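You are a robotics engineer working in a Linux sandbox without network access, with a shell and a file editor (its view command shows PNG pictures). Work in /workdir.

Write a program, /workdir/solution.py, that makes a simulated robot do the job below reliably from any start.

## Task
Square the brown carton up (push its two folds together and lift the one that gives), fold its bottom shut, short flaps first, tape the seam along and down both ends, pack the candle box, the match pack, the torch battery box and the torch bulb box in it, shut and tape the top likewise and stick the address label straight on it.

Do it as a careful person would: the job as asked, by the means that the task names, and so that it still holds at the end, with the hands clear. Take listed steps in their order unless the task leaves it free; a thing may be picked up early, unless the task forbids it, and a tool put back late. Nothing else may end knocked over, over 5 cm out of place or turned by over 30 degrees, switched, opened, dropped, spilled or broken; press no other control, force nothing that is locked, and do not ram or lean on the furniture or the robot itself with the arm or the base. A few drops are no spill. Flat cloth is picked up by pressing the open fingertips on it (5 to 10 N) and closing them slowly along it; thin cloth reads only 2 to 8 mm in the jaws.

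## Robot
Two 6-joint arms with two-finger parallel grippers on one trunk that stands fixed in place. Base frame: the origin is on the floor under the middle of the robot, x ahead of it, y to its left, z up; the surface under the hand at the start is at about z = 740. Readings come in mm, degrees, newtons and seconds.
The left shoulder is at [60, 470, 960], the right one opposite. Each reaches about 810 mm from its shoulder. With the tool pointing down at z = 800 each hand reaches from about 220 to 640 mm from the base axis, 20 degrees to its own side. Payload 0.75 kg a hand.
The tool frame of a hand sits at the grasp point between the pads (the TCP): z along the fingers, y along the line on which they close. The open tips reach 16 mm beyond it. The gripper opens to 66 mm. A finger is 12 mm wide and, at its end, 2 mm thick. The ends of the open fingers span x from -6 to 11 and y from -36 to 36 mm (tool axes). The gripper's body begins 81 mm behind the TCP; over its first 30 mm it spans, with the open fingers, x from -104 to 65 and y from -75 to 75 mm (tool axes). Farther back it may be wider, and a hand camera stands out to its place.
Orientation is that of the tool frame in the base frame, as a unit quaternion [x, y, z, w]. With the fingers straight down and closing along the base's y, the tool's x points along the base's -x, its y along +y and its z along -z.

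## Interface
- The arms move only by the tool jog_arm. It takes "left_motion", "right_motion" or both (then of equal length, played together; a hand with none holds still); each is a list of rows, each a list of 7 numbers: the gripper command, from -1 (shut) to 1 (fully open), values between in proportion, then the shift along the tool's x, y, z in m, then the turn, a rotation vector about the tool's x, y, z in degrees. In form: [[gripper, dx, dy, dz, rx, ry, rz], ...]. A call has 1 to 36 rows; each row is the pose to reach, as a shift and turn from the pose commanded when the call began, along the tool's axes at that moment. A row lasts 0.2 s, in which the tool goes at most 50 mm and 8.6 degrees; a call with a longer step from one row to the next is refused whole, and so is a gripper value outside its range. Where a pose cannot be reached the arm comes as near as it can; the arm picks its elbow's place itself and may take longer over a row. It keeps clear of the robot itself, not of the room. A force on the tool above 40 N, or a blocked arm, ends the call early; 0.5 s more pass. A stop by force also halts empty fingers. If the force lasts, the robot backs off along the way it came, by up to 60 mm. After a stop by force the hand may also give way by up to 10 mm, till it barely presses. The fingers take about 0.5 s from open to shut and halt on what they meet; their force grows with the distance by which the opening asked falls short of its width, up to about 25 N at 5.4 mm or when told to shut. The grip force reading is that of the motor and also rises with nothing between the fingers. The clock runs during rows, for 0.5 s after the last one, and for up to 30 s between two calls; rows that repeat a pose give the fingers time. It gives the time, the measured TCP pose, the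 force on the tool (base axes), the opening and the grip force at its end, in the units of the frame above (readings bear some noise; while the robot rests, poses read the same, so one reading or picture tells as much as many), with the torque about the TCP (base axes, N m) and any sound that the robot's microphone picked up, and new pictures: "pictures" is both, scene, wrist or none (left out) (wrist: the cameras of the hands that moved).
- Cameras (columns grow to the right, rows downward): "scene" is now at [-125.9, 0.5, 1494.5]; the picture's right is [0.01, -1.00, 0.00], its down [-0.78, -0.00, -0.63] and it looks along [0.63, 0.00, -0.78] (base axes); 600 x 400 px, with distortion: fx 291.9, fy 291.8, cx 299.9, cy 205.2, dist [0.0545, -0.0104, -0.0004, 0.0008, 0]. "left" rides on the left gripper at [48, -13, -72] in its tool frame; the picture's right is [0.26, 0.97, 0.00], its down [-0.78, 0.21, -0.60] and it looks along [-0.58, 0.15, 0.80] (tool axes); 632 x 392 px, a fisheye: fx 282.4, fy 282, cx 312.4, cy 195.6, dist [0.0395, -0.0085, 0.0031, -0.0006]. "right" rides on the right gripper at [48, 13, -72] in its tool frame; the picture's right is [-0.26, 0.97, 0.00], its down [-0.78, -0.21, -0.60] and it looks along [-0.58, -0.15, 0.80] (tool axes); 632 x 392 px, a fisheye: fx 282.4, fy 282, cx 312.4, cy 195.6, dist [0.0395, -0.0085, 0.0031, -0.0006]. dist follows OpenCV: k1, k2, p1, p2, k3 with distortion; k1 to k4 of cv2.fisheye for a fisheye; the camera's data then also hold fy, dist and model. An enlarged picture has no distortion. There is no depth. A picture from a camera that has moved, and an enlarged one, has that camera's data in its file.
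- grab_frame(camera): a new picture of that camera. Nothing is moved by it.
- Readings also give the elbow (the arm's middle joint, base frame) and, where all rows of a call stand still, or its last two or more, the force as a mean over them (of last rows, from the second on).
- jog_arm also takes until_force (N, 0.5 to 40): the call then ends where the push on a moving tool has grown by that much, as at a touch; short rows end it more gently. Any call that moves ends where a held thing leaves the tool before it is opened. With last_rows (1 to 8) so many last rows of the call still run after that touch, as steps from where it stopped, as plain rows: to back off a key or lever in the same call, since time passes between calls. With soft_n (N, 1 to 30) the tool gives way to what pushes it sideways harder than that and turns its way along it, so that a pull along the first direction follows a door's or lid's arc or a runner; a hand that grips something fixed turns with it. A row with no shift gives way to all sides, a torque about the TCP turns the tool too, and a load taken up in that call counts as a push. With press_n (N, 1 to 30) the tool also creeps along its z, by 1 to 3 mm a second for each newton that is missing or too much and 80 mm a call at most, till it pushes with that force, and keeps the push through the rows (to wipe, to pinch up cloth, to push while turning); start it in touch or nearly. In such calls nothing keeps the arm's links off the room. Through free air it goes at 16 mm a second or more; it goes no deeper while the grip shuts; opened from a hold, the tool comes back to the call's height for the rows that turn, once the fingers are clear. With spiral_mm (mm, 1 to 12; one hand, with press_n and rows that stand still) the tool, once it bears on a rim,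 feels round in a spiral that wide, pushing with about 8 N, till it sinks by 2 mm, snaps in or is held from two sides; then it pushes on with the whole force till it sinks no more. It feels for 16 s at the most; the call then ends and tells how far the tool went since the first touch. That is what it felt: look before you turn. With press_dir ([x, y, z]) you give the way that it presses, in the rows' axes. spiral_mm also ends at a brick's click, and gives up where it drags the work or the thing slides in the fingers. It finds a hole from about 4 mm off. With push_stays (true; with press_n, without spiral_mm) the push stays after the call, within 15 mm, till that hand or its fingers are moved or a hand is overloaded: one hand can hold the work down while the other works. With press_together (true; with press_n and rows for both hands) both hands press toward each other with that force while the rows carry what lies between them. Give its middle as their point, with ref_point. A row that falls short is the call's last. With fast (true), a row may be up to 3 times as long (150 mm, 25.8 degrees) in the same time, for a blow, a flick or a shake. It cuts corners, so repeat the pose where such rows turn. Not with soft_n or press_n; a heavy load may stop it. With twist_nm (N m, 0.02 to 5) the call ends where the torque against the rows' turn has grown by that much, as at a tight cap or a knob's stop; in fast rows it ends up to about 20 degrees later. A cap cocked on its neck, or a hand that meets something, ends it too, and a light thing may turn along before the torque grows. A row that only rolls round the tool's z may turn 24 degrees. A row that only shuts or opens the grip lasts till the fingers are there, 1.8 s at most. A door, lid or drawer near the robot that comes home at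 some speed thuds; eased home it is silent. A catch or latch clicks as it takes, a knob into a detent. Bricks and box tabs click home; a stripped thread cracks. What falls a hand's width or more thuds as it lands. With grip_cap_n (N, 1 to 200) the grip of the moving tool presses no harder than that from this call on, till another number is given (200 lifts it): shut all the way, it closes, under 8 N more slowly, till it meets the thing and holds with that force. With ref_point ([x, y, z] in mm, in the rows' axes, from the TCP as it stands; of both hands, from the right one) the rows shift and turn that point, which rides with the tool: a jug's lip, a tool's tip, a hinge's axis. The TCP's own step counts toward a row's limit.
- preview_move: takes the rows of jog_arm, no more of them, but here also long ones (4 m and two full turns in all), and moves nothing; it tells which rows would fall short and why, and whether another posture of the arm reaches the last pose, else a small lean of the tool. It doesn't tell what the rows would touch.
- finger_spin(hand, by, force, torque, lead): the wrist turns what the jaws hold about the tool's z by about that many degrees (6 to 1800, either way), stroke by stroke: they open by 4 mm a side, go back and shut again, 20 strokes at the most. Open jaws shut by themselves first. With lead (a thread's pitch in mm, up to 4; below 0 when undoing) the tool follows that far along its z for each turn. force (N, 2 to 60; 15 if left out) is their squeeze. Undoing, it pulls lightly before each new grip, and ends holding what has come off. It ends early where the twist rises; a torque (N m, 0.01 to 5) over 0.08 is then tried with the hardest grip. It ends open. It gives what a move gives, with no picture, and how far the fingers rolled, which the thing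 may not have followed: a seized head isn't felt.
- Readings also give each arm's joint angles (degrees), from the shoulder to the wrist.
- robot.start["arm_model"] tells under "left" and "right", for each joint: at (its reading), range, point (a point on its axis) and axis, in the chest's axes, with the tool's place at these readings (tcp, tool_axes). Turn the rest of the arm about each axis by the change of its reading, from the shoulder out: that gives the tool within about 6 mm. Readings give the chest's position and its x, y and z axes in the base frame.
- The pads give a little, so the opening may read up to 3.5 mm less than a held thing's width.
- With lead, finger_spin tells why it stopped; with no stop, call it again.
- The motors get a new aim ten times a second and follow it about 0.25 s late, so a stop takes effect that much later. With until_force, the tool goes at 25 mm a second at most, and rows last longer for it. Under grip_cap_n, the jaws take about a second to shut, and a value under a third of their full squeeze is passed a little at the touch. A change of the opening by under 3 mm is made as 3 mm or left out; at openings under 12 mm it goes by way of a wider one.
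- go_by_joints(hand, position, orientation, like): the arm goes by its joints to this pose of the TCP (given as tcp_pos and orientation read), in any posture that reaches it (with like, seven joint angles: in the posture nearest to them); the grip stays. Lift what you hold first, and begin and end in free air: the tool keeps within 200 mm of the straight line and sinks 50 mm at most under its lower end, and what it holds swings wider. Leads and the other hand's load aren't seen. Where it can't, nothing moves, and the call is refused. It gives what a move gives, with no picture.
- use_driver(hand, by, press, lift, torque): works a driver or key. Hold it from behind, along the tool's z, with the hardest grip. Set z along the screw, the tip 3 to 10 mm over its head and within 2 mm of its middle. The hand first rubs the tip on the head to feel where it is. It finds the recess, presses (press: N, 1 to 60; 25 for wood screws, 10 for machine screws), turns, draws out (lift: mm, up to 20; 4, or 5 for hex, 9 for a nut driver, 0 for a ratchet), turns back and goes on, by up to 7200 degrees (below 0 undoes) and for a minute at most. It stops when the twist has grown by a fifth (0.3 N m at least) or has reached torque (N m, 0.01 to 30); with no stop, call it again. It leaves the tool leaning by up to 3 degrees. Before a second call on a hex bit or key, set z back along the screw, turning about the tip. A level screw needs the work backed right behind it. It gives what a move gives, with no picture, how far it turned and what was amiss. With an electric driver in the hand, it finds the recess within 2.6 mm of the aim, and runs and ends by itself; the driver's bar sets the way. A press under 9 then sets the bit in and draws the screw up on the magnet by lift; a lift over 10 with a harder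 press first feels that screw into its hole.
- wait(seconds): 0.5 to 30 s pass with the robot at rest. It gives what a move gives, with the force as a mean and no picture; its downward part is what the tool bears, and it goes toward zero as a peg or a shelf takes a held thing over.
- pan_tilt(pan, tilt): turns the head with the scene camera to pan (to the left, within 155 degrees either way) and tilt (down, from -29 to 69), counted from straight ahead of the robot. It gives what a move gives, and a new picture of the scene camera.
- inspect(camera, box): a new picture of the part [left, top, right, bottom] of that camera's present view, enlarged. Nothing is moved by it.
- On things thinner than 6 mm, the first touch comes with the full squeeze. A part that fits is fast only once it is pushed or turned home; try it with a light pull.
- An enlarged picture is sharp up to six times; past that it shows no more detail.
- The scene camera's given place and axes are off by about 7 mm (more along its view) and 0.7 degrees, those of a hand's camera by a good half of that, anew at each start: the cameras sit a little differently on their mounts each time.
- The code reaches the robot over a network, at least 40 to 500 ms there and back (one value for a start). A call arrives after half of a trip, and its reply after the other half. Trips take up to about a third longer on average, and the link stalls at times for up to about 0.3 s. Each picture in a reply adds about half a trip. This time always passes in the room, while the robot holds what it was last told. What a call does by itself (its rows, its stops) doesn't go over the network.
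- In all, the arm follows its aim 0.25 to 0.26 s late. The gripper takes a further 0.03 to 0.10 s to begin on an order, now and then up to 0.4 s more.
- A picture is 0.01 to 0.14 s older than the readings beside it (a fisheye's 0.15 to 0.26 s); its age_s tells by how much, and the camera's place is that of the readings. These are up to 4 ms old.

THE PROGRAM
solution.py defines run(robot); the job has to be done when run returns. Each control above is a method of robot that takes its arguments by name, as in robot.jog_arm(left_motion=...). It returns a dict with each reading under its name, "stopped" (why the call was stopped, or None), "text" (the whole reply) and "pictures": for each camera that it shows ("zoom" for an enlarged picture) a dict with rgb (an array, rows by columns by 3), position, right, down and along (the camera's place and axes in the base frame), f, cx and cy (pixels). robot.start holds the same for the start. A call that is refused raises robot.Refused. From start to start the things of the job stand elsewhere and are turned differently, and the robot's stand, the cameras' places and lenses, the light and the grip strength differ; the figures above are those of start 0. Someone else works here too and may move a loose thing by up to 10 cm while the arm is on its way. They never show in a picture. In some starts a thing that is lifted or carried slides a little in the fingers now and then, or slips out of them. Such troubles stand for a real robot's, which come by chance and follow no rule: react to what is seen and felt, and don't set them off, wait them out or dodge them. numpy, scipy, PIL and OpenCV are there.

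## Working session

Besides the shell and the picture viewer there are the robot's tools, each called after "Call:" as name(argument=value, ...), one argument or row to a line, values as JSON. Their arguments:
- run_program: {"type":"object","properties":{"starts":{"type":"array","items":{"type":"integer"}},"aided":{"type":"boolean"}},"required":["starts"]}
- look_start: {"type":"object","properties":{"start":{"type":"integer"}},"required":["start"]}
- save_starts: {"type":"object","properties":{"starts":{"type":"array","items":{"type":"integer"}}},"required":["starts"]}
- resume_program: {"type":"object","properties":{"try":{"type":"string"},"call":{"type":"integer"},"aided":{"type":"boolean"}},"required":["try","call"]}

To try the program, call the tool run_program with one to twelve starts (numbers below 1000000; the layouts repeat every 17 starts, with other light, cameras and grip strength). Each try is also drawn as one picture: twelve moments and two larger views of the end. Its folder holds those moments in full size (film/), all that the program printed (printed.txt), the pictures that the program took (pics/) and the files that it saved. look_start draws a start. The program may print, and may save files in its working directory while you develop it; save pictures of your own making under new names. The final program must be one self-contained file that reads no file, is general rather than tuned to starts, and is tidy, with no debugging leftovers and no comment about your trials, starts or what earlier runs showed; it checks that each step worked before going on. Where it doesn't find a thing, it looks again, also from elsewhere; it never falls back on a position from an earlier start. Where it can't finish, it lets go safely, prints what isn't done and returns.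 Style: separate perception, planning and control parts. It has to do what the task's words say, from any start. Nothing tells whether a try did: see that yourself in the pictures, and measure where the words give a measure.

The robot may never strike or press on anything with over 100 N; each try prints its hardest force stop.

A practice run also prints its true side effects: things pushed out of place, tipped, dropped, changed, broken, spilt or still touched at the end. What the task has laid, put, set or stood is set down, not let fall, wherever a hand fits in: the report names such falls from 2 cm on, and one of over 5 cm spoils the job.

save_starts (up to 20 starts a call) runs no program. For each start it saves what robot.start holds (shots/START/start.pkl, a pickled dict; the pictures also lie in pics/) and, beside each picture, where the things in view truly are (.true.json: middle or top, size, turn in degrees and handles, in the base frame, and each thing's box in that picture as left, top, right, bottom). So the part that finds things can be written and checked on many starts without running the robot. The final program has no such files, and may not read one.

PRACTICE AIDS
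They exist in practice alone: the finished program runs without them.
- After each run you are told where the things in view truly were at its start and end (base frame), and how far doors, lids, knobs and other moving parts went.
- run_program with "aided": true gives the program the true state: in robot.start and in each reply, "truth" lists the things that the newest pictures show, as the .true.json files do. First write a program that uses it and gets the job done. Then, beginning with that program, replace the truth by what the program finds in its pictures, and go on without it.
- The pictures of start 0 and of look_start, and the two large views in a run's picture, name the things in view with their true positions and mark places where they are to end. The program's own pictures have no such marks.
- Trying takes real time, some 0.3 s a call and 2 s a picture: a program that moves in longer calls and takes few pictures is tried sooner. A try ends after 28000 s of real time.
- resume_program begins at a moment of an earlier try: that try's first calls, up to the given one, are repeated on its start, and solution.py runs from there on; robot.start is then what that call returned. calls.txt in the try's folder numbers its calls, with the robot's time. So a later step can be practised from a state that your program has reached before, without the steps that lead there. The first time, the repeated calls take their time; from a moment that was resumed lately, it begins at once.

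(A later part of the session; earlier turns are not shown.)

Call:
run_program(
  starts=[17,18,19,20,21,23,25,26,30,31,32,33],
  aided=true,
)

```text
start 17: the program ran to its end; ended at 1289 s after 707 calls; force stops 0; side effects: none; picture: runs/104_start17/film.png
truly, at the start (base frame, mm): brown carton middle [440.0, -270.0, 742.0], turned -90.0 degrees; candle box middle [425.0, 94.0, 758.0], turned 14.0 degrees; brown carton inside top [396.0, -270.0, 823.0], turned -90.0 degrees; match pack middle [310.0, 14.0, 755.0], turned 174.0 degrees; torch battery box middle [329.0, 131.0, 755.0], turned 153.0 degrees; torch bulb box middle [465.0, -98.0, 757.0], turned 85.0 degrees; address label middle [535.0, 50.0, 815.0], turned -90.0 degrees; brown carton left bottom flap middle [353.0, -235.0, 748.0], turned to 0.0 degrees (shut 90.0, open 0.0); brown carton front bottom flap middle [349.0, -270.0, 742.0], turned to 0.0 degrees (shut 90.0, open 0.0); label feeder middle [561.0, 50.0, 777.0], turned -90.0 degrees; brown carton left wall middle [440.0, -235.0, 748.0], turned to 2.0 degrees (shut 90.0, open 0.0); brown carton left top flap middle [528.0, -235.0, 748.0], turned to 0.0 degrees (shut 90.0, open 0.0); brown carton back bottom flap middle [349.0, -430.0, 751.0], turned to 0.0 degrees (shut 90.0, open 0.0); brown carton front top flap middle [531.0, -270.0, 742.0], turned to 0.0 degrees (shut 90.0, open 0.0); brown carton back wall middle [440.0, -430.0, 751.0], turned to 178.0 degrees (shut 90.0, open 0.0); brown carton back top flap middle [532.0, -430.0, 751.0], turned to 0.0 degrees (shut 90.0, open 0.0)
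truly, at the end (base frame, mm): brown carton middle [408.0, -113.0, 792.0], turned -43.0 degrees; candle box middle [357.0, -198.0, 764.0], turned -43.0 degrees; brown carton inside top [352.0, -173.0, 748.0], turned -43.0 degrees; match pack middle [332.0, -203.0, 795.0], turned 135.0 degrees; torch battery box middle [377.0, -142.0, 797.0], turned 138.0 degrees; torch bulb box middle [354.0, -124.0, 764.0], turned 137.0 degrees; address label middle [535.0, 50.0, 815.0], turned -90.0 degrees; brown carton front top flap middle [426.0, -94.0, 874.0], turned to -40.0 degrees (shut 90.0, open 0.0); brown carton left top flap middle [298.0, -121.0, 843.0], turned to 85.1 degrees (shut 90.0, open 0.0); brown carton left wall middle [268.0, -94.0, 792.0], turned to 89.1 degrees (shut 90.0, open 0.0); label feeder middle [561.0, 50.0, 777.0], turned -90.0 degrees; brown carton front bottom flap middle [380.0, -143.0, 742.0], turned to 90.0 degrees (shut 90.0, open 0.0); brown carton right top flap middle [408.0, -226.0, 837.0], turned to 93.4 degrees (shut 90.0, open 0.0); brown carton left bottom flap middle [298.0, -121.0, 745.0], turned to 89.7 degrees (shut 90.0, open 0.0); brown carton right wall middle [438.0, -254.0, 792.0], turned to 89.1 degrees (shut 90.0, open 0.0); brown carton right bottom flap middle [408.0, -226.0, 745.0], turned to 89.7 degrees (shut 90.0, open 0.0)
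truly, parts that move: brown carton left bottom flap turns from 90 (shut) to 0 (open) degrees: 0 at the start, 0 to 152 on the way, 89.7 at the end; brown carton front bottom flap turns from 90 (shut) to 0 (open) degrees: 0 at the start, -2 to 90.4 on the way, 90 at the end; brown carton left wall turns from 90 (shut) to 0 (open) degrees: 2 at the start, 2 to 135 on the way, 89.1 at the end; brown carton left top flap turns from 90 (shut) to 0 (open) degrees: 0 at the start, 0 to 153.3 on the way, 85.1 at the end; brown carton back bottom flap turns from 90 (shut) to 0 (open) degrees: 0 at the start, -9 to 90.4 on the way, 90 at the end; brown carton front top flap turns from 90 (shut) to 0 (open) degrees: 0 at the start, -79.6 to 5.2 on the way, -40 at the end; brown carton back wall turns from 90 (shut) to 0 (open) degrees: 178 at the start, 45 to 178 on the way, 90.9 at the end; brown carton back top flap turns from 90 (shut) to 0 (open) degrees: 0 at the start, -77.1 to 2.4 on the way, -38.6 at the end

start 18: the program ran to its end; ended at 1047 s after 622 calls; force stops 0; side effects: none; picture: runs/104_start18/film.png
truly, at the start (base frame, mm): candle box middle [346.0, 26.0, 758.0], turned -110.0 degrees; brown carton inside top [394.0, -208.0, 823.0], turned -86.0 degrees; match pack middle [483.0, 26.0, 755.0], turned -123.0 degrees; torch battery box middle [379.0, 230.0, 755.0], turned -41.0 degrees; torch bulb box middle [573.0, 69.0, 757.0], turned 169.0 degrees; address label middle [517.0, 196.0, 815.0], turned -67.0 degrees; brown carton front bottom flap middle [347.0, -211.0, 742.0], turned to 0.0 degrees (shut 90.0, open 0.0); brown carton left bottom flap middle [348.0, -176.0, 748.0], turned to 0.0 degrees (shut 90.0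, open 0.0); brown carton back bottom flap middle [359.0, -370.0, 751.0], turned to 0.0 degrees (shut 90.0, open 0.0); brown carton left wall middle [436.0, -169.0, 748.0], turned to 2.0 degrees (shut 90.0, open 0.0); brown carton back wall middle [450.0, -364.0, 751.0], turned to 178.0 degrees (shut 90.0, open 0.0); brown carton left top flap middle [523.0, -163.0, 748.0], turned to 0.0 degrees (shut 90.0, open 0.0); brown carton front top flap middle [529.0, -198.0, 742.0], turned to 0.0 degrees (shut 90.0, open 0.0); brown carton back top flap middle [541.0, -357.0, 751.0], turned to 0.0 degrees (shut 90.0, open 0.0)
truly, at the end (base frame, mm): brown carton middle [438.0, -204.0, 742.0], turned -86.0 degrees; candle box middle [317.0, 381.0, 758.0], turned 101.0 degrees; brown carton inside top [394.0, -208.0, 823.0], turned -86.0 degrees; match pack middle [463.0, 383.0, 755.0], turned -102.0 degrees; torch battery box middle [379.0, 230.0, 755.0], turned -41.0 degrees; torch bulb box middle [573.0, 62.0, 757.0], turned 169.0 degrees; address label middle [517.0, 196.0, 815.0], turned -67.0 degrees; brown carton left top flap middle [523.0, -163.0, 748.0], turned to 0.0 degrees (shut 90.0, open 0.0); brown carton left wall middle [436.0, -169.0, 748.0], turned to 2.0 degrees (shut 90.0, open 0.0); label feeder middle [541.0, 206.0, 777.0], turned -67.0 degrees; brown carton front top flap middle [529.0, -198.0, 742.0], turned to 0.0 degrees (shut 90.0, open 0.0); brown carton left bottom flap middle [348.0, -176.0, 748.0], turned to 0.0 degrees (shut 90.0, open 0.0); brown carton front bottom flap middle [347.0, -211.0, 742.0], turned to 0.0 degrees (shut 90.0, open 0.0); carton leaflet middle [806.0, -119.0, 873.0], turned -71.0 degrees; brown carton back top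 flap middle [541.0, -357.0, 751.0], turned to 0.0 degrees (shut 90.0, open 0.0); brown carton back wall middle [450.0, -364.0, 751.0], turned to 178.0 degrees (shut 90.0, open 0.0)
truly, parts that move: brown carton front bottom flap turns from 90 (shut) to 0 (open) degrees: 0 at the start, 0 to 0 on the way, 0 at the end; brown carton left bottom flap turns from 90 (shut) to 0 (open) degrees: 0 at the start, 0 to 0 on the way, 0 at the end; brown carton back bottom flap turns from 90 (shut) to 0 (open) degrees: 0 at the start, 0 to 0 on the way, 0 at the end; brown carton left wall turns from 90 (shut) to 0 (open) degrees: 2 at the start, 2 to 2 on the way, 2 at the end; brown carton back wall turns from 90 (shut) to 0 (open) degrees: 178 at the start, 178 to 178 on the way, 178 at the end; brown carton left top flap turns from 90 (shut) to 0 (open) degrees: 0 at the start, 0 to 0 on the way, 0 at the end; brown carton front top flap turns from 90 (shut) to 0 (open) degrees: 0 at the start, 0 to 0 on the way, 0 at the end; brown carton back top flap turns from 90 (shut) to 0 (open) degrees: 0 at the start, 0 to 0 on the way, 0 at the end

start 19: the program ran to its end; ended at 325 s after 164 calls; force stops 0; side effects: gp carton back bottom is still touched; picture: runs/104_start19/film.png
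truly, at the start (base frame, mm): brown carton middle [360.0, -188.0, 742.0], turned -84.0 degrees; candle box middle [331.0, 35.0, 758.0], turned -82.0 degrees; brown carton inside top [316.0, -192.0, 823.0], turned -84.0 degrees; match pack middle [423.0, 274.0, 755.0], turned 151.0 degrees; torch battery box middle [394.0, 131.0, 755.0], turned -91.0 degrees; torch bulb box middle [554.0, -68.0, 757.0], turned -68.0 degrees; address label middle [572.0, 160.0, 815.0], turned -67.0 degrees; brown carton left wall middle [357.0, -153.0, 748.0], turned to 2.0 degrees (shut 90.0, open 0.0); brown carton left top flap middle [444.0, -144.0, 748.0], turned to 0.0 degrees (shut 90.0, open 0.0); brown carton front top flap middle [451.0, -178.0, 742.0], turned to 0.0 degrees (shut 90.0, open 0.0); brown carton left bottom flap middle [270.0, -162.0, 748.0], turned to 0.0 degrees (shut 90.0, open 0.0); brown carton front bottom flap middle [270.0, -197.0, 742.0], turned to 0.0 degrees (shut 90.0, open 0.0); brown carton back wall middle [377.0, -347.0, 751.0], turned to 178.0 degrees (shut 90.0, open 0.0); brown carton back top flap middle [468.0, -337.0, 751.0], turned to 0.0 degrees (shut 90.0, open 0.0); brown carton back bottom flap middle [286.0, -356.0, 751.0], turned to 0.0 degrees (shut 90.0, open 0.0); label feeder middle [596.0, 170.0, 777.0], turned -67.0 degrees
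truly, at the end (base frame, mm): brown carton middle [338.0, -453.0, 769.0], turned -95.0 degrees; candle box middle [325.0, 380.0, 758.0], turned 101.0 degrees; match pack middle [423.0, 274.0, 755.0], turned 151.0 degrees; torch battery box middle [394.0, 131.0, 755.0], turned -91.0 degrees; torch bulb box middle [287.0, 111.0, 757.0], turned -20.0 degrees; address label middle [572.0, 160.0, 815.0], turned -67.0 degrees; brown carton back bottom flap middle [203.0, -470.0, 897.0], turned to 0.4 degrees (shut 90.0, open 0.0); brown carton back wall middle [291.0, -478.0, 923.0], turned to 99.7 degrees (shut 90.0, open 0.0); brown carton back top flap middle [378.0, -486.0, 949.0], turned to 0.1 degrees (shut 90.0, open 0.0); brown carton right bottom flap middle [221.0, -575.0, 820.0], turned to 0.0 degrees (shut 90.0, open 0.0); brown carton left bottom flap middle [241.0, -342.0, 823.0], turned to 0.0 degrees (shut 90.0, open 0.0); brown carton left wall middle [324.0, -349.0, 848.0], turned to 80.3 degrees (shut 90.0, open 0.0); brown carton right top flap middle [388.0, -589.0, 869.0], turned to 0.0 degrees (shut 90.0, open 0.0); brown carton front bottom flap middle [251.0, -446.0, 743.0], turned to 0.4 degrees (shut 90.0, open 0.0); brown carton left top flap middle [408.0, -357.0, 873.0], turned to -0.0 degrees (shut 90.0, open 0.0); brown carton front top flap middle [425.0, -461.0, 796.0], turned to 1.3 degrees (shut 90.0, open 0.0)
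truly, parts that move: brown carton left wall turns from 90 (shut) to 0 (open) degrees: 2 at the start, 2 to 135 on the way, 80.3 at the end; brown carton left top flap turns from 90 (shut) to 0 (open) degrees: 0 at the start, 0 to 0 on the way, -0 at the end; brown carton front top flap turns from 90 (shut) to 0 (open) degrees: 0 at the start, 0 to 1.6 on the way, 1.3 at the end; brown carton left bottom flap turns from 90 (shut) to 0 (open) degrees: 0 at the start, 0 to 0 on the way, 0 at the end; brown carton front bottom flap turns from 90 (shut) to 0 (open) degrees: 0 at the start, 0 to 0.4 on the way, 0.4 at the end; brown carton back wall turns from 90 (shut) to 0 (open) degrees: 178 at the start, 45 to 178 on the way, 99.7 at the end; brown carton back top flap turns from 90 (shut) to 0 (open) degrees: 0 at the start, 0 to 0.1 on the way, 0.1 at the end; brown carton back bottom flap turns from 90 (shut) to 0 (open) degrees: 0 at the start, 0 to 0.4 on the way, 0.4 at the end

start 20: the program ran to its end; ended at 1144 s after 710 calls; force stops 0; side effects: none; picture: runs/104_start20/film.png
truly, at the start (base frame, mm): brown carton middle [440.0, -270.0, 742.0], turned -90.0 degrees; candle box middle [497.0, -68.0, 758.0], turned -76.0 degrees; brown carton inside top [395.0, -270.0, 823.0], turned -90.0 degrees; match pack middle [437.0, 113.0, 755.0], turned 179.0 degrees; torch battery box middle [341.0, 155.0, 755.0], turned 71.0 degrees; torch bulb box middle [322.0, -9.0, 757.0], turned -62.0 degrees; address label middle [535.0, 50.0, 815.0], turned -90.0 degrees; brown carton back bottom flap middle [349.0, -430.0, 751.0], turned to 0.0 degrees (shut 90.0, open 0.0); brown carton back wall middle [440.0, -430.0, 751.0],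 turned to 178.0 degrees (shut 90.0, open 0.0); brown carton front bottom flap middle [349.0, -270.0, 742.0], turned to 0.0 degrees (shut 90.0, open 0.0); brown carton left bottom flap middle [353.0, -235.0, 748.0], turned to 0.0 degrees (shut 90.0, open 0.0); brown carton left wall middle [440.0, -235.0, 748.0], turned to 2.0 degrees (shut 90.0, open 0.0); brown carton back top flap middle [531.0, -430.0, 751.0], turned to 0.0 degrees (shut 90.0, open 0.0); brown carton front top flap middle [531.0, -270.0, 742.0], turned to 0.0 degrees (shut 90.0, open 0.0); brown carton left top flap middle [527.0, -235.0, 748.0], turned to 0.0 degrees (shut 90.0, open 0.0); red tape gun middle [454.0, -663.0, 769.0], turned 5.0 degrees
truly, at the end (base frame, mm): brown carton middle [413.0, -128.0, 792.0], turned -44.0 degrees; candle box middle [361.0, -213.0, 764.0], turned -44.0 degrees; brown carton inside top [357.0, -187.0, 748.0], turned -44.0 degrees; match pack middle [337.0, -214.0, 795.0], turned 133.0 degrees; torch battery box middle [381.0, -156.0, 797.0], turned 135.0 degrees; torch bulb box middle [358.0, -136.0, 764.0], turned -44.0 degrees; address label middle [535.0, 50.0, 815.0], turned -90.0 degrees; brown carton front top flap middle [432.0, -110.0, 874.0], turned to -40.0 degrees (shut 90.0, open 0.0); brown carton left top flap middle [300.0, -134.0, 843.0], turned to 84.9 degrees (shut 90.0, open 0.0); brown carton left wall middle [271.0, -106.0, 792.0], turned to 91.0 degrees (shut 90.0, open 0.0); label feeder middle [561.0, 50.0, 777.0], turned -90.0 degrees; brown carton front bottom flap middle [385.0, -158.0, 742.0], turned to 90.0 degrees (shut 90.0, open 0.0); brown carton right top flap middle [411.0, -239.0, 836.0], turned to 94.1 degrees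 (shut 90.0, open 0.0); brown carton left bottom flap middle [300.0, -134.0, 745.0], turned to 89.7 degrees (shut 90.0, open 0.0); brown carton right wall middle [440.0, -267.0, 792.0], turned to 91.0 degrees (shut 90.0, open 0.0); brown carton right bottom flap middle [411.0, -239.0, 745.0], turned to 89.7 degrees (shut 90.0, open 0.0)
truly, parts that move: brown carton back bottom flap turns from 90 (shut) to 0 (open) degrees: 0 at the start, -8.1 to 90.4 on the way, 90 at the end; brown carton back wall turns from 90 (shut) to 0 (open) degrees: 178 at the start, 45 to 178 on the way, 89 at the end; brown carton front bottom flap turns from 90 (shut) to 0 (open) degrees: 0 at the start, -5.1 to 90.4 on the way, 90 at the end; brown carton left bottom flap turns from 90 (shut) to 0 (open) degrees: 0 at the start, 0 to 154.5 on the way, 89.7 at the end; brown carton left wall turns from 90 (shut) to 0 (open) degrees: 2 at the start, 2 to 135 on the way, 91 at the end; brown carton back top flap turns from 90 (shut) to 0 (open) degrees: 0 at the start, -76.1 to 5.7 on the way, -36.9 at the end; brown carton front top flap turns from 90 (shut) to 0 (open) degrees: 0 at the start, -81.5 to 3.4 on the way, -40 at the end; brown carton left top flap turns from 90 (shut) to 0 (open) degrees: 0 at the start, 0 to 153.7 on the way, 84.9 at the end

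start 21: the program ran to its end; ended at 840 s after 558 calls; force stops 2, the hardest at 40 N; side effects: none; picture: runs/104_start21/film.png
truly, at the start (base frame, mm): candle box middle [343.0, -64.0, 758.0], turned 137.0 degrees; brown carton inside top [395.0, -320.0, 823.0], turned -90.0 degrees; match pack middle [321.0, 88.0, 755.0], turned 153.0 degrees; torch battery box middle [417.0, 84.0, 755.0], turned -140.0 degrees; torch bulb box middle [571.0, -166.0, 757.0], turned 114.0 degrees; address label middle [535.0, 0.0, 815.0], turned -90.0 degrees; brown carton back bottom flap middle [349.0, -480.0, 751.0], turned to 0.0 degrees (shut 90.0, open 0.0); brown carton front bottom flap middle [349.0, -320.0, 742.0], turned to 0.0 degrees (shut 90.0, open 0.0); brown carton left bottom flap middle [353.0, -285.0, 748.0], turned to 0.0 degrees (shut 90.0, open 0.0); brown carton back wall middle [440.0, -480.0, 751.0], turned to 178.0 degrees (shut 90.0, open 0.0); brown carton left wall middle [440.0, -285.0, 748.0], turned to 2.0 degrees (shut 90.0, open 0.0); brown carton back top flap middle [531.0, -480.0, 751.0], turned to 0.0 degrees (shut 90.0, open 0.0); brown carton front top flap middle [531.0, -320.0, 742.0], turned to 0.0 degrees (shut 90.0, open 0.0); label feeder middle [561.0, 0.0, 777.0], turned -90.0 degrees; brown carton left top flap middle [527.0, -285.0, 748.0], turned to 0.0 degrees (shut 90.0, open 0.0); red tape gun middle [454.0, -713.0, 769.0], turned 5.0 degrees
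truly, at the end (base frame, mm): brown carton middle [401.0, -239.0, 871.0], turned -56.0 degrees; candle box middle [520.0, 238.0, 758.0], turned -96.0 degrees; brown carton inside top [469.0, -193.0, 916.0], turned -56.0 degrees; match pack middle [380.0, 241.0, 755.0], turned -96.0 degrees; torch battery box middle [417.0, 84.0, 755.0], turned -139.0 degrees; torch bulb box middle [292.0, 103.0, 757.0], turned 158.0 degrees; address label middle [535.0, 0.0, 815.0], turned -90.0 degrees; brown carton left bottom flap middle [427.0, -130.0, 917.0], turned to 91.8 degrees (shut 90.0, open 0.0); brown carton left wall middle [404.0, -96.0, 871.0], turned to 89.8 degrees (shut 90.0, open 0.0); brown carton front bottom flap middle [435.0, -216.0, 922.0], turned to 90.4 degrees (shut 90.0, open 0.0); brown carton back bottom flap middle [504.0, -170.0, 922.0], turned to 90.4 degrees (shut 90.0, open 0.0); red tape gun middle [427.0, 18.0, 792.0], turned -124.0 degrees; brown carton back wall middle [537.0, -148.0, 871.0], turned to 90.2 degrees (shut 90.0, open 0.0); brown carton left top flap middle [405.0, -97.0, 784.0], turned to 0.8 degrees (shut 90.0, open 0.0); brown carton right bottom flap middle [512.0, -256.0, 917.0], turned to 92.1 degrees (shut 90.0, open 0.0); label feeder middle [561.0, 0.0, 777.0], turned -90.0 degrees
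truly, parts that move: brown carton back bottom flap turns from 90 (shut) to 0 (open) degrees: 0 at the start, -8.4 to 90.4 on the way, 90.4 at the end; brown carton front bottom flap turns from 90 (shut) to 0 (open) degrees: 0 at the start, -3.2 to 90.4 on the way, 90.4 at the end; brown carton left bottom flap turns from 90 (shut) to 0 (open) degrees: 0 at the start, 0 to 165.4 on the way, 91.8 at the end; brown carton back wall turns from 90 (shut) to 0 (open) degrees: 178 at the start, 45 to 178 on the way, 90.2 at the end; brown carton left wall turns from 90 (shut) to 0 (open) degrees: 2 at the start, 2 to 135 on the way, 89.8 at the end; brown carton back top flap turns from 90 (shut) to 0 (open) degrees: 0 at the start, -0.1 to 2.4 on the way, 0.6 at the end; brown carton front top flap turns from 90 (shut) to 0 (open) degrees: 0 at the start, -1.6 to 7.5 on the way, 1.2 at the end; brown carton left top flap turns from 90 (shut) to 0 (open) degrees: 0 at the start, 0 to 0.8 on the way, 0.8 at the end

start 23: the program ran to its end; ended at 1050 s after 705 calls; force stops 1, the hardest at 40 N; side effects: none; picture: runs/104_start23/film.png
truly, at the start (base frame, mm): brown carton middle [509.0, -241.0, 742.0], turned -87.0 degrees; candle box middle [404.0, -17.0, 758.0], turned 93.0 degrees; brown carton inside top [465.0, -243.0, 823.0], turned -87.0 degrees; match pack middle [381.0, 86.0, 755.0], turned -55.0 degrees; torch battery box middle [506.0, 161.0, 755.0], turned 106.0 degrees; torch bulb box middle [572.0, -1.0, 757.0], turned 60.0 degrees; address label middle [612.0, 142.0, 815.0], turned -96.0 degrees; brown carton left bottom flap middle [420.0, -210.0, 748.0], turned to 0.0 degrees (shut 90.0, open 0.0); brown carton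 front bottom flap middle [418.0, -246.0, 742.0], turned to 0.0 degrees (shut 90.0, open 0.0); brown carton back bottom flap middle [427.0, -405.0, 751.0], turned to 0.0 degrees (shut 90.0, open 0.0); brown carton left wall middle [507.0, -205.0, 748.0], turned to 2.0 degrees (shut 90.0, open 0.0); brown carton back wall middle [518.0, -400.0, 751.0], turned to 178.0 degrees (shut 90.0, open 0.0); brown carton left top flap middle [595.0, -201.0, 748.0], turned to 0.0 degrees (shut 90.0, open 0.0); brown carton front top flap middle [600.0, -236.0, 742.0], turned to 0.0 degrees (shut 90.0, open 0.0); brown carton back top flap middle [609.0, -395.0, 751.0], turned to 0.0 degrees (shut 90.0, open 0.0); label feeder middle [638.0, 140.0, 777.0], turned -96.0 degrees
truly, at the end (base frame, mm): brown carton middle [341.0, -244.0, 871.0], turned -40.0 degrees; candle box middle [561.0, 299.0, 758.0], turned -49.0 degrees; brown carton inside top [394.0, -182.0, 916.0], turned -40.0 degrees; match pack middle [343.0, 318.0, 755.0], turned 91.0 degrees; torch battery box middle [506.0, 161.0, 755.0], turned 106.0 degrees; torch bulb box middle [464.0, 339.0, 757.0], turned -79.0 degrees; address label middle [612.0, 142.0, 815.0], turned -96.0 degrees; brown carton front bottom flap middle [367.0, -213.0, 922.0], turned to 90.1 degrees (shut 90.0, open 0.0); brown carton right bottom flap middle [455.0, -232.0, 915.0], turned to 94.4 degrees (shut 90.0, open 0.0); brown carton right wall middle [485.0, -260.0, 871.0], turned to 87.6 degrees (shut 90.0, open 0.0); red tape gun middle [516.0, -619.0, 769.0], turned -19.0 degrees; brown carton front top flap middle [341.0, -244.0, 780.0], turned to 0.3 degrees (shut 90.0, open 0.0); brown carton back bottom flap middle [425.0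, -155.0, 922.0], turned to 90.4 degrees (shut 90.0, open 0.0); brown carton right top flap middle [485.0, -260.0, 784.0], turned to 0.0 degrees (shut 90.0, open 0.0); brown carton left bottom flap middle [337.0, -136.0, 918.0], turned to 90.9 degrees (shut 90.0, open 0.0); brown carton back wall middle [452.0, -124.0, 871.0], turned to 92.4 degrees (shut 90.0, open 0.0)
truly, parts that move: brown carton left bottom flap turns from 90 (shut) to 0 (open) degrees: 0 at the start, 0 to 154.1 on the way, 90.9 at the end; brown carton front bottom flap turns from 90 (shut) to 0 (open) degrees: 0 at the start, -4.8 to 90.5 on the way, 90.1 at the end; brown carton back bottom flap turns from 90 (shut) to 0 (open) degrees: 0 at the start, -40.2 to 90.6 on the way, 90.4 at the end; brown carton left wall turns from 90 (shut) to 0 (open) degrees: 2 at the start, 2 to 135 on the way, 87.6 at the end; brown carton back wall turns from 90 (shut) to 0 (open) degrees: 178 at the start, 45 to 178 on the way, 92.4 at the end; brown carton left top flap turns from 90 (shut) to 0 (open) degrees: 0 at the start, 0 to 0 on the way, -0 at the end; brown carton front top flap turns from 90 (shut) to 0 (open) degrees: 0 at the start, -3 to 14.3 on the way, 0.3 at the end; brown carton back top flap turns from 90 (shut) to 0 (open) degrees: 0 at the start, -16.3 to 9.6 on the way, 0.1 at the end

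start 25: the program ran to its end; ended at 100 s after 64 calls; force stops 0; side effects: none; picture: runs/104_start25/film.png
truly, at the start (base frame, mm): brown carton middle [386.0, -202.0, 742.0], turned -76.0 degrees; candle box middle [552.0, -28.0, 758.0], turned 83.0 degrees; brown carton inside top [342.0, -213.0, 823.0], turned -76.0 degrees; match pack middle [333.0, -21.0, 755.0], turned -117.0 degrees; torch battery box middle [332.0, 80.0, 755.0], turned 147.0 degrees; torch bulb box middle [379.0, 204.0, 757.0], turned -61.0 degrees; address label middle [518.0, 92.0, 815.0], turned -68.0 degrees; brown carton back top flap middle [513.0, -335.0, 751.0], turned to 0.0 degrees (shut 90.0, open 0.0); brown carton back wall middle [425.0, -357.0, 751.0], turned to 178.0 degrees (shut 90.0, open 0.0); brown carton front top flap middle [474.0, -180.0, 742.0], turned to 0.0 degrees (shut 90.0, open 0.0); brown carton back bottom flap middle [336.0, -379.0, 751.0], turned to 0.0 degrees (shut 90.0, open 0.0); brown carton left top flap middle [462.0, -146.0, 748.0], turned to 0.0 degrees (shut 90.0, open 0.0); brown carton left wall middle [377.0, -168.0, 748.0], turned to 2.0 degrees (shut 90.0, open 0.0); brown carton front bottom flap middle [297.0, -224.0, 742.0], turned to 0.0 degrees (shut 90.0, open 0.0); brown carton left bottom flap middle [292.0, -189.0, 748.0], turned to 0.0 degrees (shut 90.0, open 0.0); label feeder middle [542.0, 101.0, 777.0], turned -68.0 degrees
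truly, at the end (base frame, mm): brown carton middle [386.0, -202.0, 742.0], turned -76.0 degrees; candle box middle [552.0, -28.0, 758.0], turned 83.0 degrees; brown carton inside top [342.0, -213.0, 823.0], turned -76.0 degrees; match pack middle [333.0, -21.0, 755.0], turned -117.0 degrees; torch battery box middle [332.0, 80.0, 755.0], turned 147.0 degrees; torch bulb box middle [379.0, 204.0, 757.0], turned -61.0 degrees; address label middle [518.0, 92.0, 815.0], turned -68.0 degrees; brown carton back bottom flap middle [336.0, -379.0, 751.0], turned to 0.0 degrees (shut 90.0, open 0.0); brown carton back wall middle [425.0, -357.0, 751.0], turned to 178.0 degrees (shut 90.0, open 0.0); brown carton back top flap middle [513.0, -335.0, 751.0], turned to 0.0 degrees (shut 90.0, open 0.0); red tape gun middle [564.0, -647.0, 769.0], turned -12.0 degrees; brown carton front bottom flap middle [297.0, -224.0, 742.0], turned to 0.0 degrees (shut 90.0, open 0.0); brown carton left bottom flap middle [292.0, -189.0, 748.0], turned to 0.0 degrees (shut 90.0, open 0.0); label feeder middle [542.0, 101.0, 777.0], turned -68.0 degrees
truly, parts that move: brown carton back top flap turns from 90 (shut) to 0 (open) degrees: 0 at the start, 0 to 0 on the way, 0 at the end; brown carton back wall turns from 90 (shut) to 0 (open) degrees: 178 at the start, 178 to 178 on the way, 178 at the end; brown carton front top flap turns from 90 (shut) to 0 (open) degrees: 0 at the start, 0 to 0 on the way, 0 at the end; brown carton back bottom flap turns from 90 (shut) to 0 (open) degrees: 0 at the start, 0 to 0 on the way, 0 at the end; brown carton left top flap turns from 90 (shut) to 0 (open) degrees: 0 at the start, 0 to 0 on the way, 0 at the end; brown carton left wall turns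 from 90 (shut) to 0 (open) degrees: 2 at the start, 2 to 2 on the way, 2 at the end; brown carton front bottom flap turns from 90 (shut) to 0 (open) degrees: 0 at the start, 0 to 0 on the way, 0 at the end; brown carton left bottom flap turns from 90 (shut) to 0 (open) degrees: 0 at the start, 0 to 0 on the way, 0 at the end

start 26: the program ran to its end; ended at 87 s after 61 calls; force stops 0; side effects: none; picture: runs/104_start26/film.png
truly, at the start (base frame, mm): brown carton middle [440.0, -270.0, 742.0], turned -90.0 degrees; candle box middle [365.0, -85.0, 758.0], turned -88.0 degrees; brown carton inside top [395.0, -270.0, 823.0], turned -90.0 degrees; match pack middle [333.0, 119.0, 755.0], turned 178.0 degrees; torch battery box middle [444.0, 150.0, 755.0], turned 180.0 degrees; torch bulb box middle [498.0, -119.0, 757.0], turned 83.0 degrees; address label middle [535.0, 50.0, 815.0], turned -90.0 degrees; brown carton left bottom flap middle [353.0, -235.0, 748.0], turned to 0.0 degrees (shut 90.0, open 0.0); brown carton front bottom flap middle [349.0, -270.0, 742.0], turned to 0.0 degrees (shut 90.0, open 0.0); brown carton left wall middle [440.0, -235.0, 748.0], turned to 2.0 degrees (shut 90.0, open 0.0); brown carton back bottom flap middle [349.0, -430.0, 751.0], turned to 0.0 degrees (shut 90.0, open 0.0); brown carton back wall middle [440.0, -430.0, 751.0], turned to 178.0 degrees (shut 90.0, open 0.0); brown carton left top flap middle [527.0, -235.0, 748.0], turned to 0.0 degrees (shut 90.0, open 0.0); brown carton front top flap middle [531.0, -270.0, 742.0], turned to 0.0 degrees (shut 90.0, open 0.0); brown carton back top flap middle [531.0, -430.0, 751.0], turned to 0.0 degrees (shut 90.0, open 0.0); label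 feeder middle [561.0, 50.0, 777.0], turned -90.0 degrees
truly, at the end (base frame, mm): brown carton middle [440.0, -270.0, 742.0], turned -90.0 degrees; candle box middle [365.0, -85.0, 758.0], turned -88.0 degrees; brown carton inside top [395.0, -270.0, 823.0], turned -90.0 degrees; match pack middle [333.0, 119.0, 755.0], turned 178.0 degrees; torch battery box middle [444.0, 150.0, 755.0], turned 180.0 degrees; torch bulb box middle [498.0, -119.0, 757.0], turned 83.0 degrees; address label middle [535.0, 50.0, 815.0], turned -90.0 degrees; brown carton back bottom flap middle [349.0, -430.0, 751.0], turned to 0.0 degrees (shut 90.0, open 0.0); brown carton back wall middle [440.0, -430.0, 751.0], turned to 178.0 degrees (shut 90.0, open 0.0); red tape gun middle [454.0, -663.0, 769.0], turned 5.0 degrees; brown carton back top flap middle [531.0, -430.0, 751.0], turned to 0.0 degrees (shut 90.0, open 0.0); brown carton front bottom flap middle [349.0, -270.0, 742.0], turned to 0.0 degrees (shut 90.0, open 0.0); brown carton left bottom flap middle [353.0, -235.0, 748.0], turned to 0.0 degrees (shut 90.0, open 0.0); brown carton left wall middle [440.0, -235.0, 748.0], turned to 2.0 degrees (shut 90.0, open 0.0); brown carton front top flap middle [531.0, -270.0, 742.0], turned to 0.0 degrees (shut 90.0, open 0.0)
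truly, parts that move: brown carton left bottom flap turns from 90 (shut) to 0 (open) degrees: 0 at the start, 0 to 0 on the way, 0 at the end; brown carton front bottom flap turns from 90 (shut) to 0 (open) degrees: 0 at the start, 0 to 0 on the way, 0 at the end; brown carton left wall turns from 90 (shut) to 0 (open) degrees: 2 at the start, 2 to 2 on the way, 2 at the end; brown carton back bottom flap turns from 90 (shut) to 0 (open) degrees: 0 at the start, 0 to 0 on the way, 0 at the end; brown carton back wall turns from 90 (shut) to 0 (open) degrees: 178 at the start, 178 to 178 on the way, 178 at the end; brown carton left top flap turns from 90 (shut) to 0 (open) degrees: 0 at the start, 0 to 0 on the way, 0 at the end; brown carton front top flap turns from 90 (shut) to 0 (open) degrees: 0 at the start, 0 to 0 on the way, 0 at the end; brown carton back top flap turns from 90 (shut) to 0 (open) degrees: 0 at the start, 0 to 0 on the way, 0 at the end

start 30: the program ran to its end; ended at 1420 s after 745 calls; force stops 1, the hardest at 44 N; side effects: none; picture: runs/104_start30/film.png
truly, at the start (base frame, mm): candle box middle [315.0, -85.0, 758.0], turned -88.0 degrees; brown carton inside top [345.0, -270.0, 823.0], turned -90.0 degrees; match pack middle [348.0, 0.0, 755.0], turned 2.0 degrees; torch battery box middle [366.0, 112.0, 755.0], turned -55.0 degrees; torch bulb box middle [538.0, -49.0, 757.0], turned 79.0 degrees; address label middle [485.0, 50.0, 815.0], turned -90.0 degrees; brown carton back wall middle [390.0, -430.0, 751.0], turned to 178.0 degrees (shut 90.0, open 0.0); brown carton left wall middle [390.0, -235.0, 748.0], turned to 2.0 degrees (shut 90.0, open 0.0); brown carton back top flap middle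 [481.0, -430.0, 751.0], turned to 0.0 degrees (shut 90.0, open 0.0); brown carton front top flap middle [481.0, -270.0, 742.0], turned to 0.0 degrees (shut 90.0, open 0.0); brown carton left top flap middle [477.0, -235.0, 748.0], turned to 0.0 degrees (shut 90.0, open 0.0); brown carton back bottom flap middle [299.0, -430.0, 751.0], turned to 0.0 degrees (shut 90.0, open 0.0); brown carton front bottom flap middle [299.0, -270.0, 742.0], turned to 0.0 degrees (shut 90.0, open 0.0); brown carton left bottom flap middle [303.0, -235.0, 748.0], turned to 0.0 degrees (shut 90.0, open 0.0); red tape gun middle [404.0, -663.0, 769.0], turned 5.0 degrees; carton leaflet middle [789.0, -350.0, 873.0], turned -90.0 degrees
truly, at the end (base frame, mm): brown carton middle [404.0, -136.0, 792.0], turned -43.0 degrees; candle box middle [518.0, 219.0, 758.0], turned -80.0 degrees; brown carton inside top [348.0, -195.0, 748.0], turned -43.0 degrees; match pack middle [400.0, 276.0, 755.0], turned 61.0 degrees; torch battery box middle [278.0, 281.0, 755.0], turned -131.0 degrees; torch bulb box middle [521.0, 297.0, 757.0], turned -80.0 degrees; address label middle [486.0, 50.0, 815.0], turned -90.0 degrees; brown carton front top flap middle [424.0, -114.0, 871.0], turned to -45.9 degrees (shut 90.0, open 0.0); brown carton left top flap middle [265.0, -117.0, 880.0], turned to 1.0 degrees (shut 90.0, open 0.0); brown carton left wall middle [264.0, -117.0, 792.0], turned to 88.6 degrees (shut 90.0, open 0.0); brown carton front bottom flap middle [377.0, -165.0, 742.0], turned to 90.2 degrees (shut 90.0, open 0.0); brown carton right top flap middle [436.0, -277.0, 880.0], turned to -1.1 degrees (shut 90.0, open 0.0); brown carton left bottom flap middle [295.0, -144.0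, 746.0], turned to 89.9 degrees (shut 90.0, open 0.0); brown carton back top flap middle [278.0, -276.0, 875.0], turned to -37.8 degrees (shut 90.0, open 0.0); brown carton back wall middle [295.0, -258.0, 792.0], turned to 91.4 degrees (shut 90.0, open 0.0); brown carton back bottom flap middle [323.0, -228.0, 742.0], turned to 90.2 degrees (shut 90.0, open 0.0)
truly, parts that move: brown carton back wall turns from 90 (shut) to 0 (open) degrees: 178 at the start, 45 to 178 on the way, 91.4 at the end; brown carton left wall turns from 90 (shut) to 0 (open) degrees: 2 at the start, 2 to 135 on the way, 88.6 at the end; brown carton back top flap turns from 90 (shut) to 0 (open) degrees: 0 at the start, -68.8 to 3 on the way, -37.8 at the end; brown carton front top flap turns from 90 (shut) to 0 (open) degrees: 0 at the start, -88.6 to 3.6 on the way, -45.9 at the end; brown carton left top flap turns from 90 (shut) to 0 (open) degrees: 0 at the start, -0.5 to 1 on the way, 1 at the end; brown carton back bottom flap turns from 90 (shut) to 0 (open) degrees: 0 at the start, -9.8 to 90.4 on the way, 90.2 at the end; brown carton front bottom flap turns from 90 (shut) to 0 (open) degrees: 0 at the start, -3.7 to 90.5 on the way, 90.2 at the end; brown carton left bottom flap turns from 90 (shut) to 0 (open) degrees: 0 at the start, -0.2 to 157.3 on the way, 89.9 at the end

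start 31: the program ran to its end; ended at 90 s after 61 calls; force stops 0; side effects: none; picture: runs/104_start31/film.png
truly, at the start (base frame, mm): brown carton middle [490.0, -270.0, 742.0], turned -90.0 degrees; candle box middle [500.0, -91.0, 758.0], turned 80.0 degrees; brown carton inside top [445.0, -270.0, 823.0], turned -90.0 degrees; match pack middle [443.0, 4.0, 755.0], turned -116.0 degrees; torch battery box middle [432.0, 182.0, 755.0], turned -18.0 degrees; torch bulb box middle [651.0, -103.0, 757.0], turned 76.0 degrees; address label middle [585.0, 50.0, 815.0], turned -90.0 degrees; brown carton back bottom flap middle [399.0, -430.0, 751.0], turned to 0.0 degrees (shut 90.0, open 0.0); brown carton back wall middle [490.0, -430.0, 751.0], turned to 178.0 degrees (shut 90.0, open 0.0); brown carton front bottom flap middle [399.0, -270.0, 742.0], turned to 0.0 degrees (shut 90.0, open 0.0); brown carton left bottom flap middle [403.0, -235.0, 748.0], turned to 0.0 degrees (shut 90.0, open 0.0); brown carton back top flap middle [581.0, -430.0, 751.0], turned to 0.0 degrees (shut 90.0, open 0.0); brown carton left wall middle [490.0, -235.0, 748.0], turned to 2.0 degrees (shut 90.0, open 0.0); brown carton front top flap middle [581.0, -270.0, 742.0], turned to 0.0 degrees (shut 90.0, open 0.0); brown carton left top flap middle [577.0, -235.0, 748.0], turned to 0.0 degrees (shut 90.0, open 0.0); label feeder middle [611.0, 50.0, 777.0], turned -90.0 degrees
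truly, at the end (base frame, mm): brown carton middle [490.0, -270.0, 742.0], turned -90.0 degrees; candle box middle [500.0, -91.0, 758.0], turned 80.0 degrees; brown carton inside top [445.0, -270.0, 823.0], turned -90.0 degrees; match pack middle [443.0, 4.0, 755.0], turned -116.0 degrees; torch battery box middle [432.0, 182.0, 755.0], turned -18.0 degrees; torch bulb box middle [651.0, -103.0, 757.0], turned 76.0 degrees; address label middle [585.0, 50.0, 815.0], turned -90.0 degrees; brown carton back bottom flap middle [399.0, -430.0, 751.0], turned to 0.0 degrees (shut 90.0, open 0.0); brown carton back wall middle [490.0, -430.0, 751.0], turned to 178.0 degrees (shut 90.0, open 0.0); red tape gun middle [504.0, -663.0, 769.0], turned 5.0 degrees; brown carton back top flap middle [581.0, -430.0, 751.0], turned to 0.0 degrees (shut 90.0, open 0.0); brown carton front bottom flap middle [399.0, -270.0, 742.0], turned to 0.0 degrees (shut 90.0, open 0.0); brown carton left bottom flap middle [403.0, -235.0, 748.0], turned to 0.0 degrees (shut 90.0, open 0.0); brown carton left wall middle [490.0, -235.0, 748.0], turned to 2.0 degrees (shut 90.0, open 0.0)
truly, parts that move: brown carton back bottom flap turns from 90 (shut) to 0 (open) degrees: 0 at the start, 0 to 0 on the way, 0 at the end; brown carton back wall turns from 90 (shut) to 0 (open) degrees: 178 at the start, 178 to 178 on the way, 178 at the end; brown carton front bottom flap turns from 90 (shut) to 0 (open) degrees: 0 at the start, 0 to 0 on the way, 0 at the end; brown carton left bottom flap turns from 90 (shut) to 0 (open) degrees: 0 at the start, 0 to 0 on the way, 0 at the end; brown carton back top flap turns from 90 (shut) to 0 (open) degrees: 0 at the start, 0 to 0 on the way, 0 at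 the end; brown carton left wall turns from 90 (shut) to 0 (open) degrees: 2 at the start, 2 to 2 on the way, 2 at the end; brown carton front top flap turns from 90 (shut) to 0 (open) degrees: 0 at the start, 0 to 0 on the way, 0 at the end; brown carton left top flap turns from 90 (shut) to 0 (open) degrees: 0 at the start, 0 to 0 on the way, 0 at the end

start 32: the program ran to its end; ended at 1502 s after 915 calls; force stops 0; side effects: none; picture: runs/104_start32/film.png
truly, at the start (base frame, mm): brown carton middle [333.0, -149.0, 742.0], turned -56.0 degrees; candle box middle [396.0, 187.0, 758.0], turned 156.0 degrees; brown carton inside top [296.0, -174.0, 823.0], turned -56.0 degrees; match pack middle [491.0, 72.0, 755.0], turned 0.0 degrees; torch battery box middle [335.0, 352.0, 755.0], turned -5.0 degrees; torch bulb box middle [324.0, 43.0, 757.0], turned 48.0 degrees; address label middle [516.0, 227.0, 815.0], turned -83.0 degrees; brown carton left wall middle [313.0, -120.0, 748.0], turned to 2.0 degrees (shut 90.0, open 0.0); brown carton left bottom flap middle [241.0, -169.0, 748.0], turned to 0.0 degrees (shut 90.0, open 0.0); brown carton front bottom flap middle [257.0, -200.0, 742.0], turned to 0.0 degrees (shut 90.0, open 0.0); brown carton left top flap middle [386.0, -71.0, 748.0], turned to 0.0 degrees (shut 90.0, open 0.0); brown carton front top flap middle [409.0, -97.0, 742.0], turned to 0.0 degrees (shut 90.0, open 0.0); brown carton back wall middle [423.0, -281.0, 751.0], turned to 178.0 degrees (shut 90.0, open 0.0); brown carton back bottom flap middle [347.0, -332.0, 751.0], turned to 0.0 degrees (shut 90.0, open 0.0); brown carton back top flap middle [498.0, -230.0, 751.0], turned to 0.0 degrees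 (shut 90.0, open 0.0); label feeder middle [542.0, 230.0, 777.0], turned -83.0 degrees
truly, at the end (base frame, mm): brown carton middle [411.0, -126.0, 792.0], turned -42.0 degrees; candle box middle [364.0, -213.0, 764.0], turned 139.0 degrees; brown carton inside top [357.0, -187.0, 748.0], turned -42.0 degrees; match pack middle [335.0, -217.0, 795.0], turned -43.0 degrees; torch battery box middle [385.0, -154.0, 797.0], turned -42.0 degrees; torch bulb box middle [361.0, -143.0, 763.0], turned 138.0 degrees; address label middle [374.0, -168.0, 845.0], turned -132.0 degrees; red tape gun middle [410.0, -490.0, 769.0], turned 14.0 degrees; brown carton right top flap middle [414.0, -238.0, 837.0], turned to 92.3 degrees (shut 90.0, open 0.0); brown carton back top flap middle [329.0, -218.0, 843.0], turned to 90.3 degrees (shut 90.0, open 0.0); brown carton back wall middle [302.0, -248.0, 792.0], turned to 89.9 degrees (shut 90.0, open 0.0); brown carton right wall middle [444.0, -265.0, 792.0], turned to 90.1 degrees (shut 90.0, open 0.0); label feeder middle [542.0, 230.0, 777.0], turned -83.0 degrees; brown carton front top flap middle [384.0, -157.0, 843.0], turned to 90.4 degrees (shut 90.0, open 0.0); brown carton back bottom flap middle [329.0, -218.0, 742.0], turned to 90.0 degrees (shut 90.0, open 0.0); brown carton left top flap middle [300.0, -137.0, 838.0], turned to 91.3 degrees (shut 90.0, open 0.0)
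truly, parts that move: brown carton left wall turns from 90 (shut) to 0 (open) degrees: 2 at the start, 2 to 135 on the way, 90.1 at the end; brown carton left bottom flap turns from 90 (shut) to 0 (open) degrees: 0 at the start, 0 to 151.8 on the way, 89.7 at the end; brown carton front bottom flap turns from 90 (shut) to 0 (open) degrees: 0 at the start, -3.9 to 90.6 on the way, 90 at the end; brown carton left top flap turns from 90 (shut) to 0 (open) degrees: 0 at the start, 0 to 154.5 on the way, 91.3 at the end; brown carton front top flap turns from 90 (shut) to 0 (open) degrees: 0 at the start, -79.4 to 90.4 on the way, 90.4 at the end; brown carton back wall turns from 90 (shut) to 0 (open) degrees: 178 at the start, 45 to 178 on the way, 89.9 at the end; brown carton back bottom flap turns from 90 (shut) to 0 (open) degrees: 0 at the start, -8.4 to 90.6 on the way, 90 at the end; brown carton back top flap turns from 90 (shut) to 0 (open) degrees: 0 at the start, -78.9 to 90.5 on the way, 90.3 at the end

start 33: the program ran to its end; ended at 1564 s after 1036 calls; force stops 0; side effects: none; picture: runs/104_start33/film.png
truly, at the start (base frame, mm): candle box middle [490.0, 55.0, 758.0], turned -141.0 degrees; brown carton inside top [348.0, -213.0, 823.0], turned -81.0 degrees; match pack middle [305.0, 10.0, 755.0], turned -9.0 degrees; torch battery box middle [511.0, 178.0, 755.0], turned -110.0 degrees; torch bulb box middle [353.0, 296.0, 757.0], turned 84.0 degrees; address label middle [622.0, 76.0, 815.0], turned -72.0 degrees; brown carton left wall middle [387.0, -172.0, 748.0], turned to 2.0 degrees (shut 90.0, open 0.0); brown carton left bottom flap middle [300.0, -186.0, 748.0], turned to 0.0 degrees (shut 90.0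, open 0.0); brown carton front bottom flap middle [302.0, -221.0, 742.0], turned to 0.0 degrees (shut 90.0, open 0.0); brown carton left top flap middle [473.0, -157.0, 748.0], turned to 0.0 degrees (shut 90.0, open 0.0); brown carton front top flap middle [483.0, -191.0, 742.0], turned to 0.0 degrees (shut 90.0, open 0.0); brown carton back wall middle [418.0, -364.0, 751.0], turned to 178.0 degrees (shut 90.0, open 0.0); brown carton back bottom flap middle [328.0, -379.0, 751.0], turned to 0.0 degrees (shut 90.0, open 0.0); brown carton back top flap middle [508.0, -349.0, 751.0], turned to 0.0 degrees (shut 90.0, open 0.0); label feeder middle [647.0, 84.0, 777.0], turned -72.0 degrees
truly, at the end (base frame, mm): brown carton middle [405.0, -134.0, 792.0], turned -43.0 degrees; candle box middle [355.0, -221.0, 764.0], turned -42.0 degrees; torch battery box middle [377.0, -164.0, 797.0], turned -47.0 degrees; torch bulb box middle [356.0, -146.0, 763.0], turned 137.0 degrees; address label middle [622.0, 76.0, 815.0], turned -72.0 degrees; brown carton right top flap middle [404.0, -246.0, 836.0], turned to 94.0 degrees (shut 90.0, open 0.0); brown carton back top flap middle [320.0, -224.0, 843.0], turned to 90.4 degrees (shut 90.0, open 0.0); brown carton right wall middle [433.0, -274.0, 792.0], turned to 90.0 degrees (shut 90.0, open 0.0); brown carton back wall middle [292.0, -253.0, 792.0], turned to 90.0 degrees (shut 90.0, open 0.0); brown carton front top flap middle [377.0, -164.0, 843.0], turned to 90.5 degrees (shut 90.0, open 0.0); brown carton back bottom flap middle [320.0, -224.0, 742.0], turned to 90.0 degrees (shut 90.0, open 0.0); brown carton left top flap middle [293.0, -142.0, 837.0], turned to 93.3 degrees (shut 90.0, open 0.0)
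truly, parts that move: brown carton left wall turns from 90 (shut) to 0 (open) degrees: 2 at the start, 2 to 135 on the way, 90 at the end; brown carton left bottom flap turns from 90 (shut) to 0 (open) degrees: 0 at the start, 0 to 156.1 on the way, 89.7 at the end; brown carton front bottom flap turns from 90 (shut) to 0 (open) degrees: 0 at the start, -3.5 to 90.4 on the way, 90 at the end; brown carton left top flap turns from 90 (shut) to 0 (open) degrees: 0 at the start, 0 to 154.6 on the way, 93.3 at the end; brown carton front top flap turns from 90 (shut) to 0 (open) degrees: 0 at the start, -83 to 90.5 on the way, 90.5 at the end; brown carton back wall turns from 90 (shut) to 0 (open) degrees: 178 at the start, 45 to 178 on the way, 90 at the end; brown carton back bottom flap turns from 90 (shut) to 0 (open) degrees: 0 at the start, -7.7 to 90.4 on the way, 90 at the end; brown carton back top flap turns from 90 (shut) to 0 (open) degrees: 0 at the start, -76.7 to 90.5 on the way, 90.4 at the end
```

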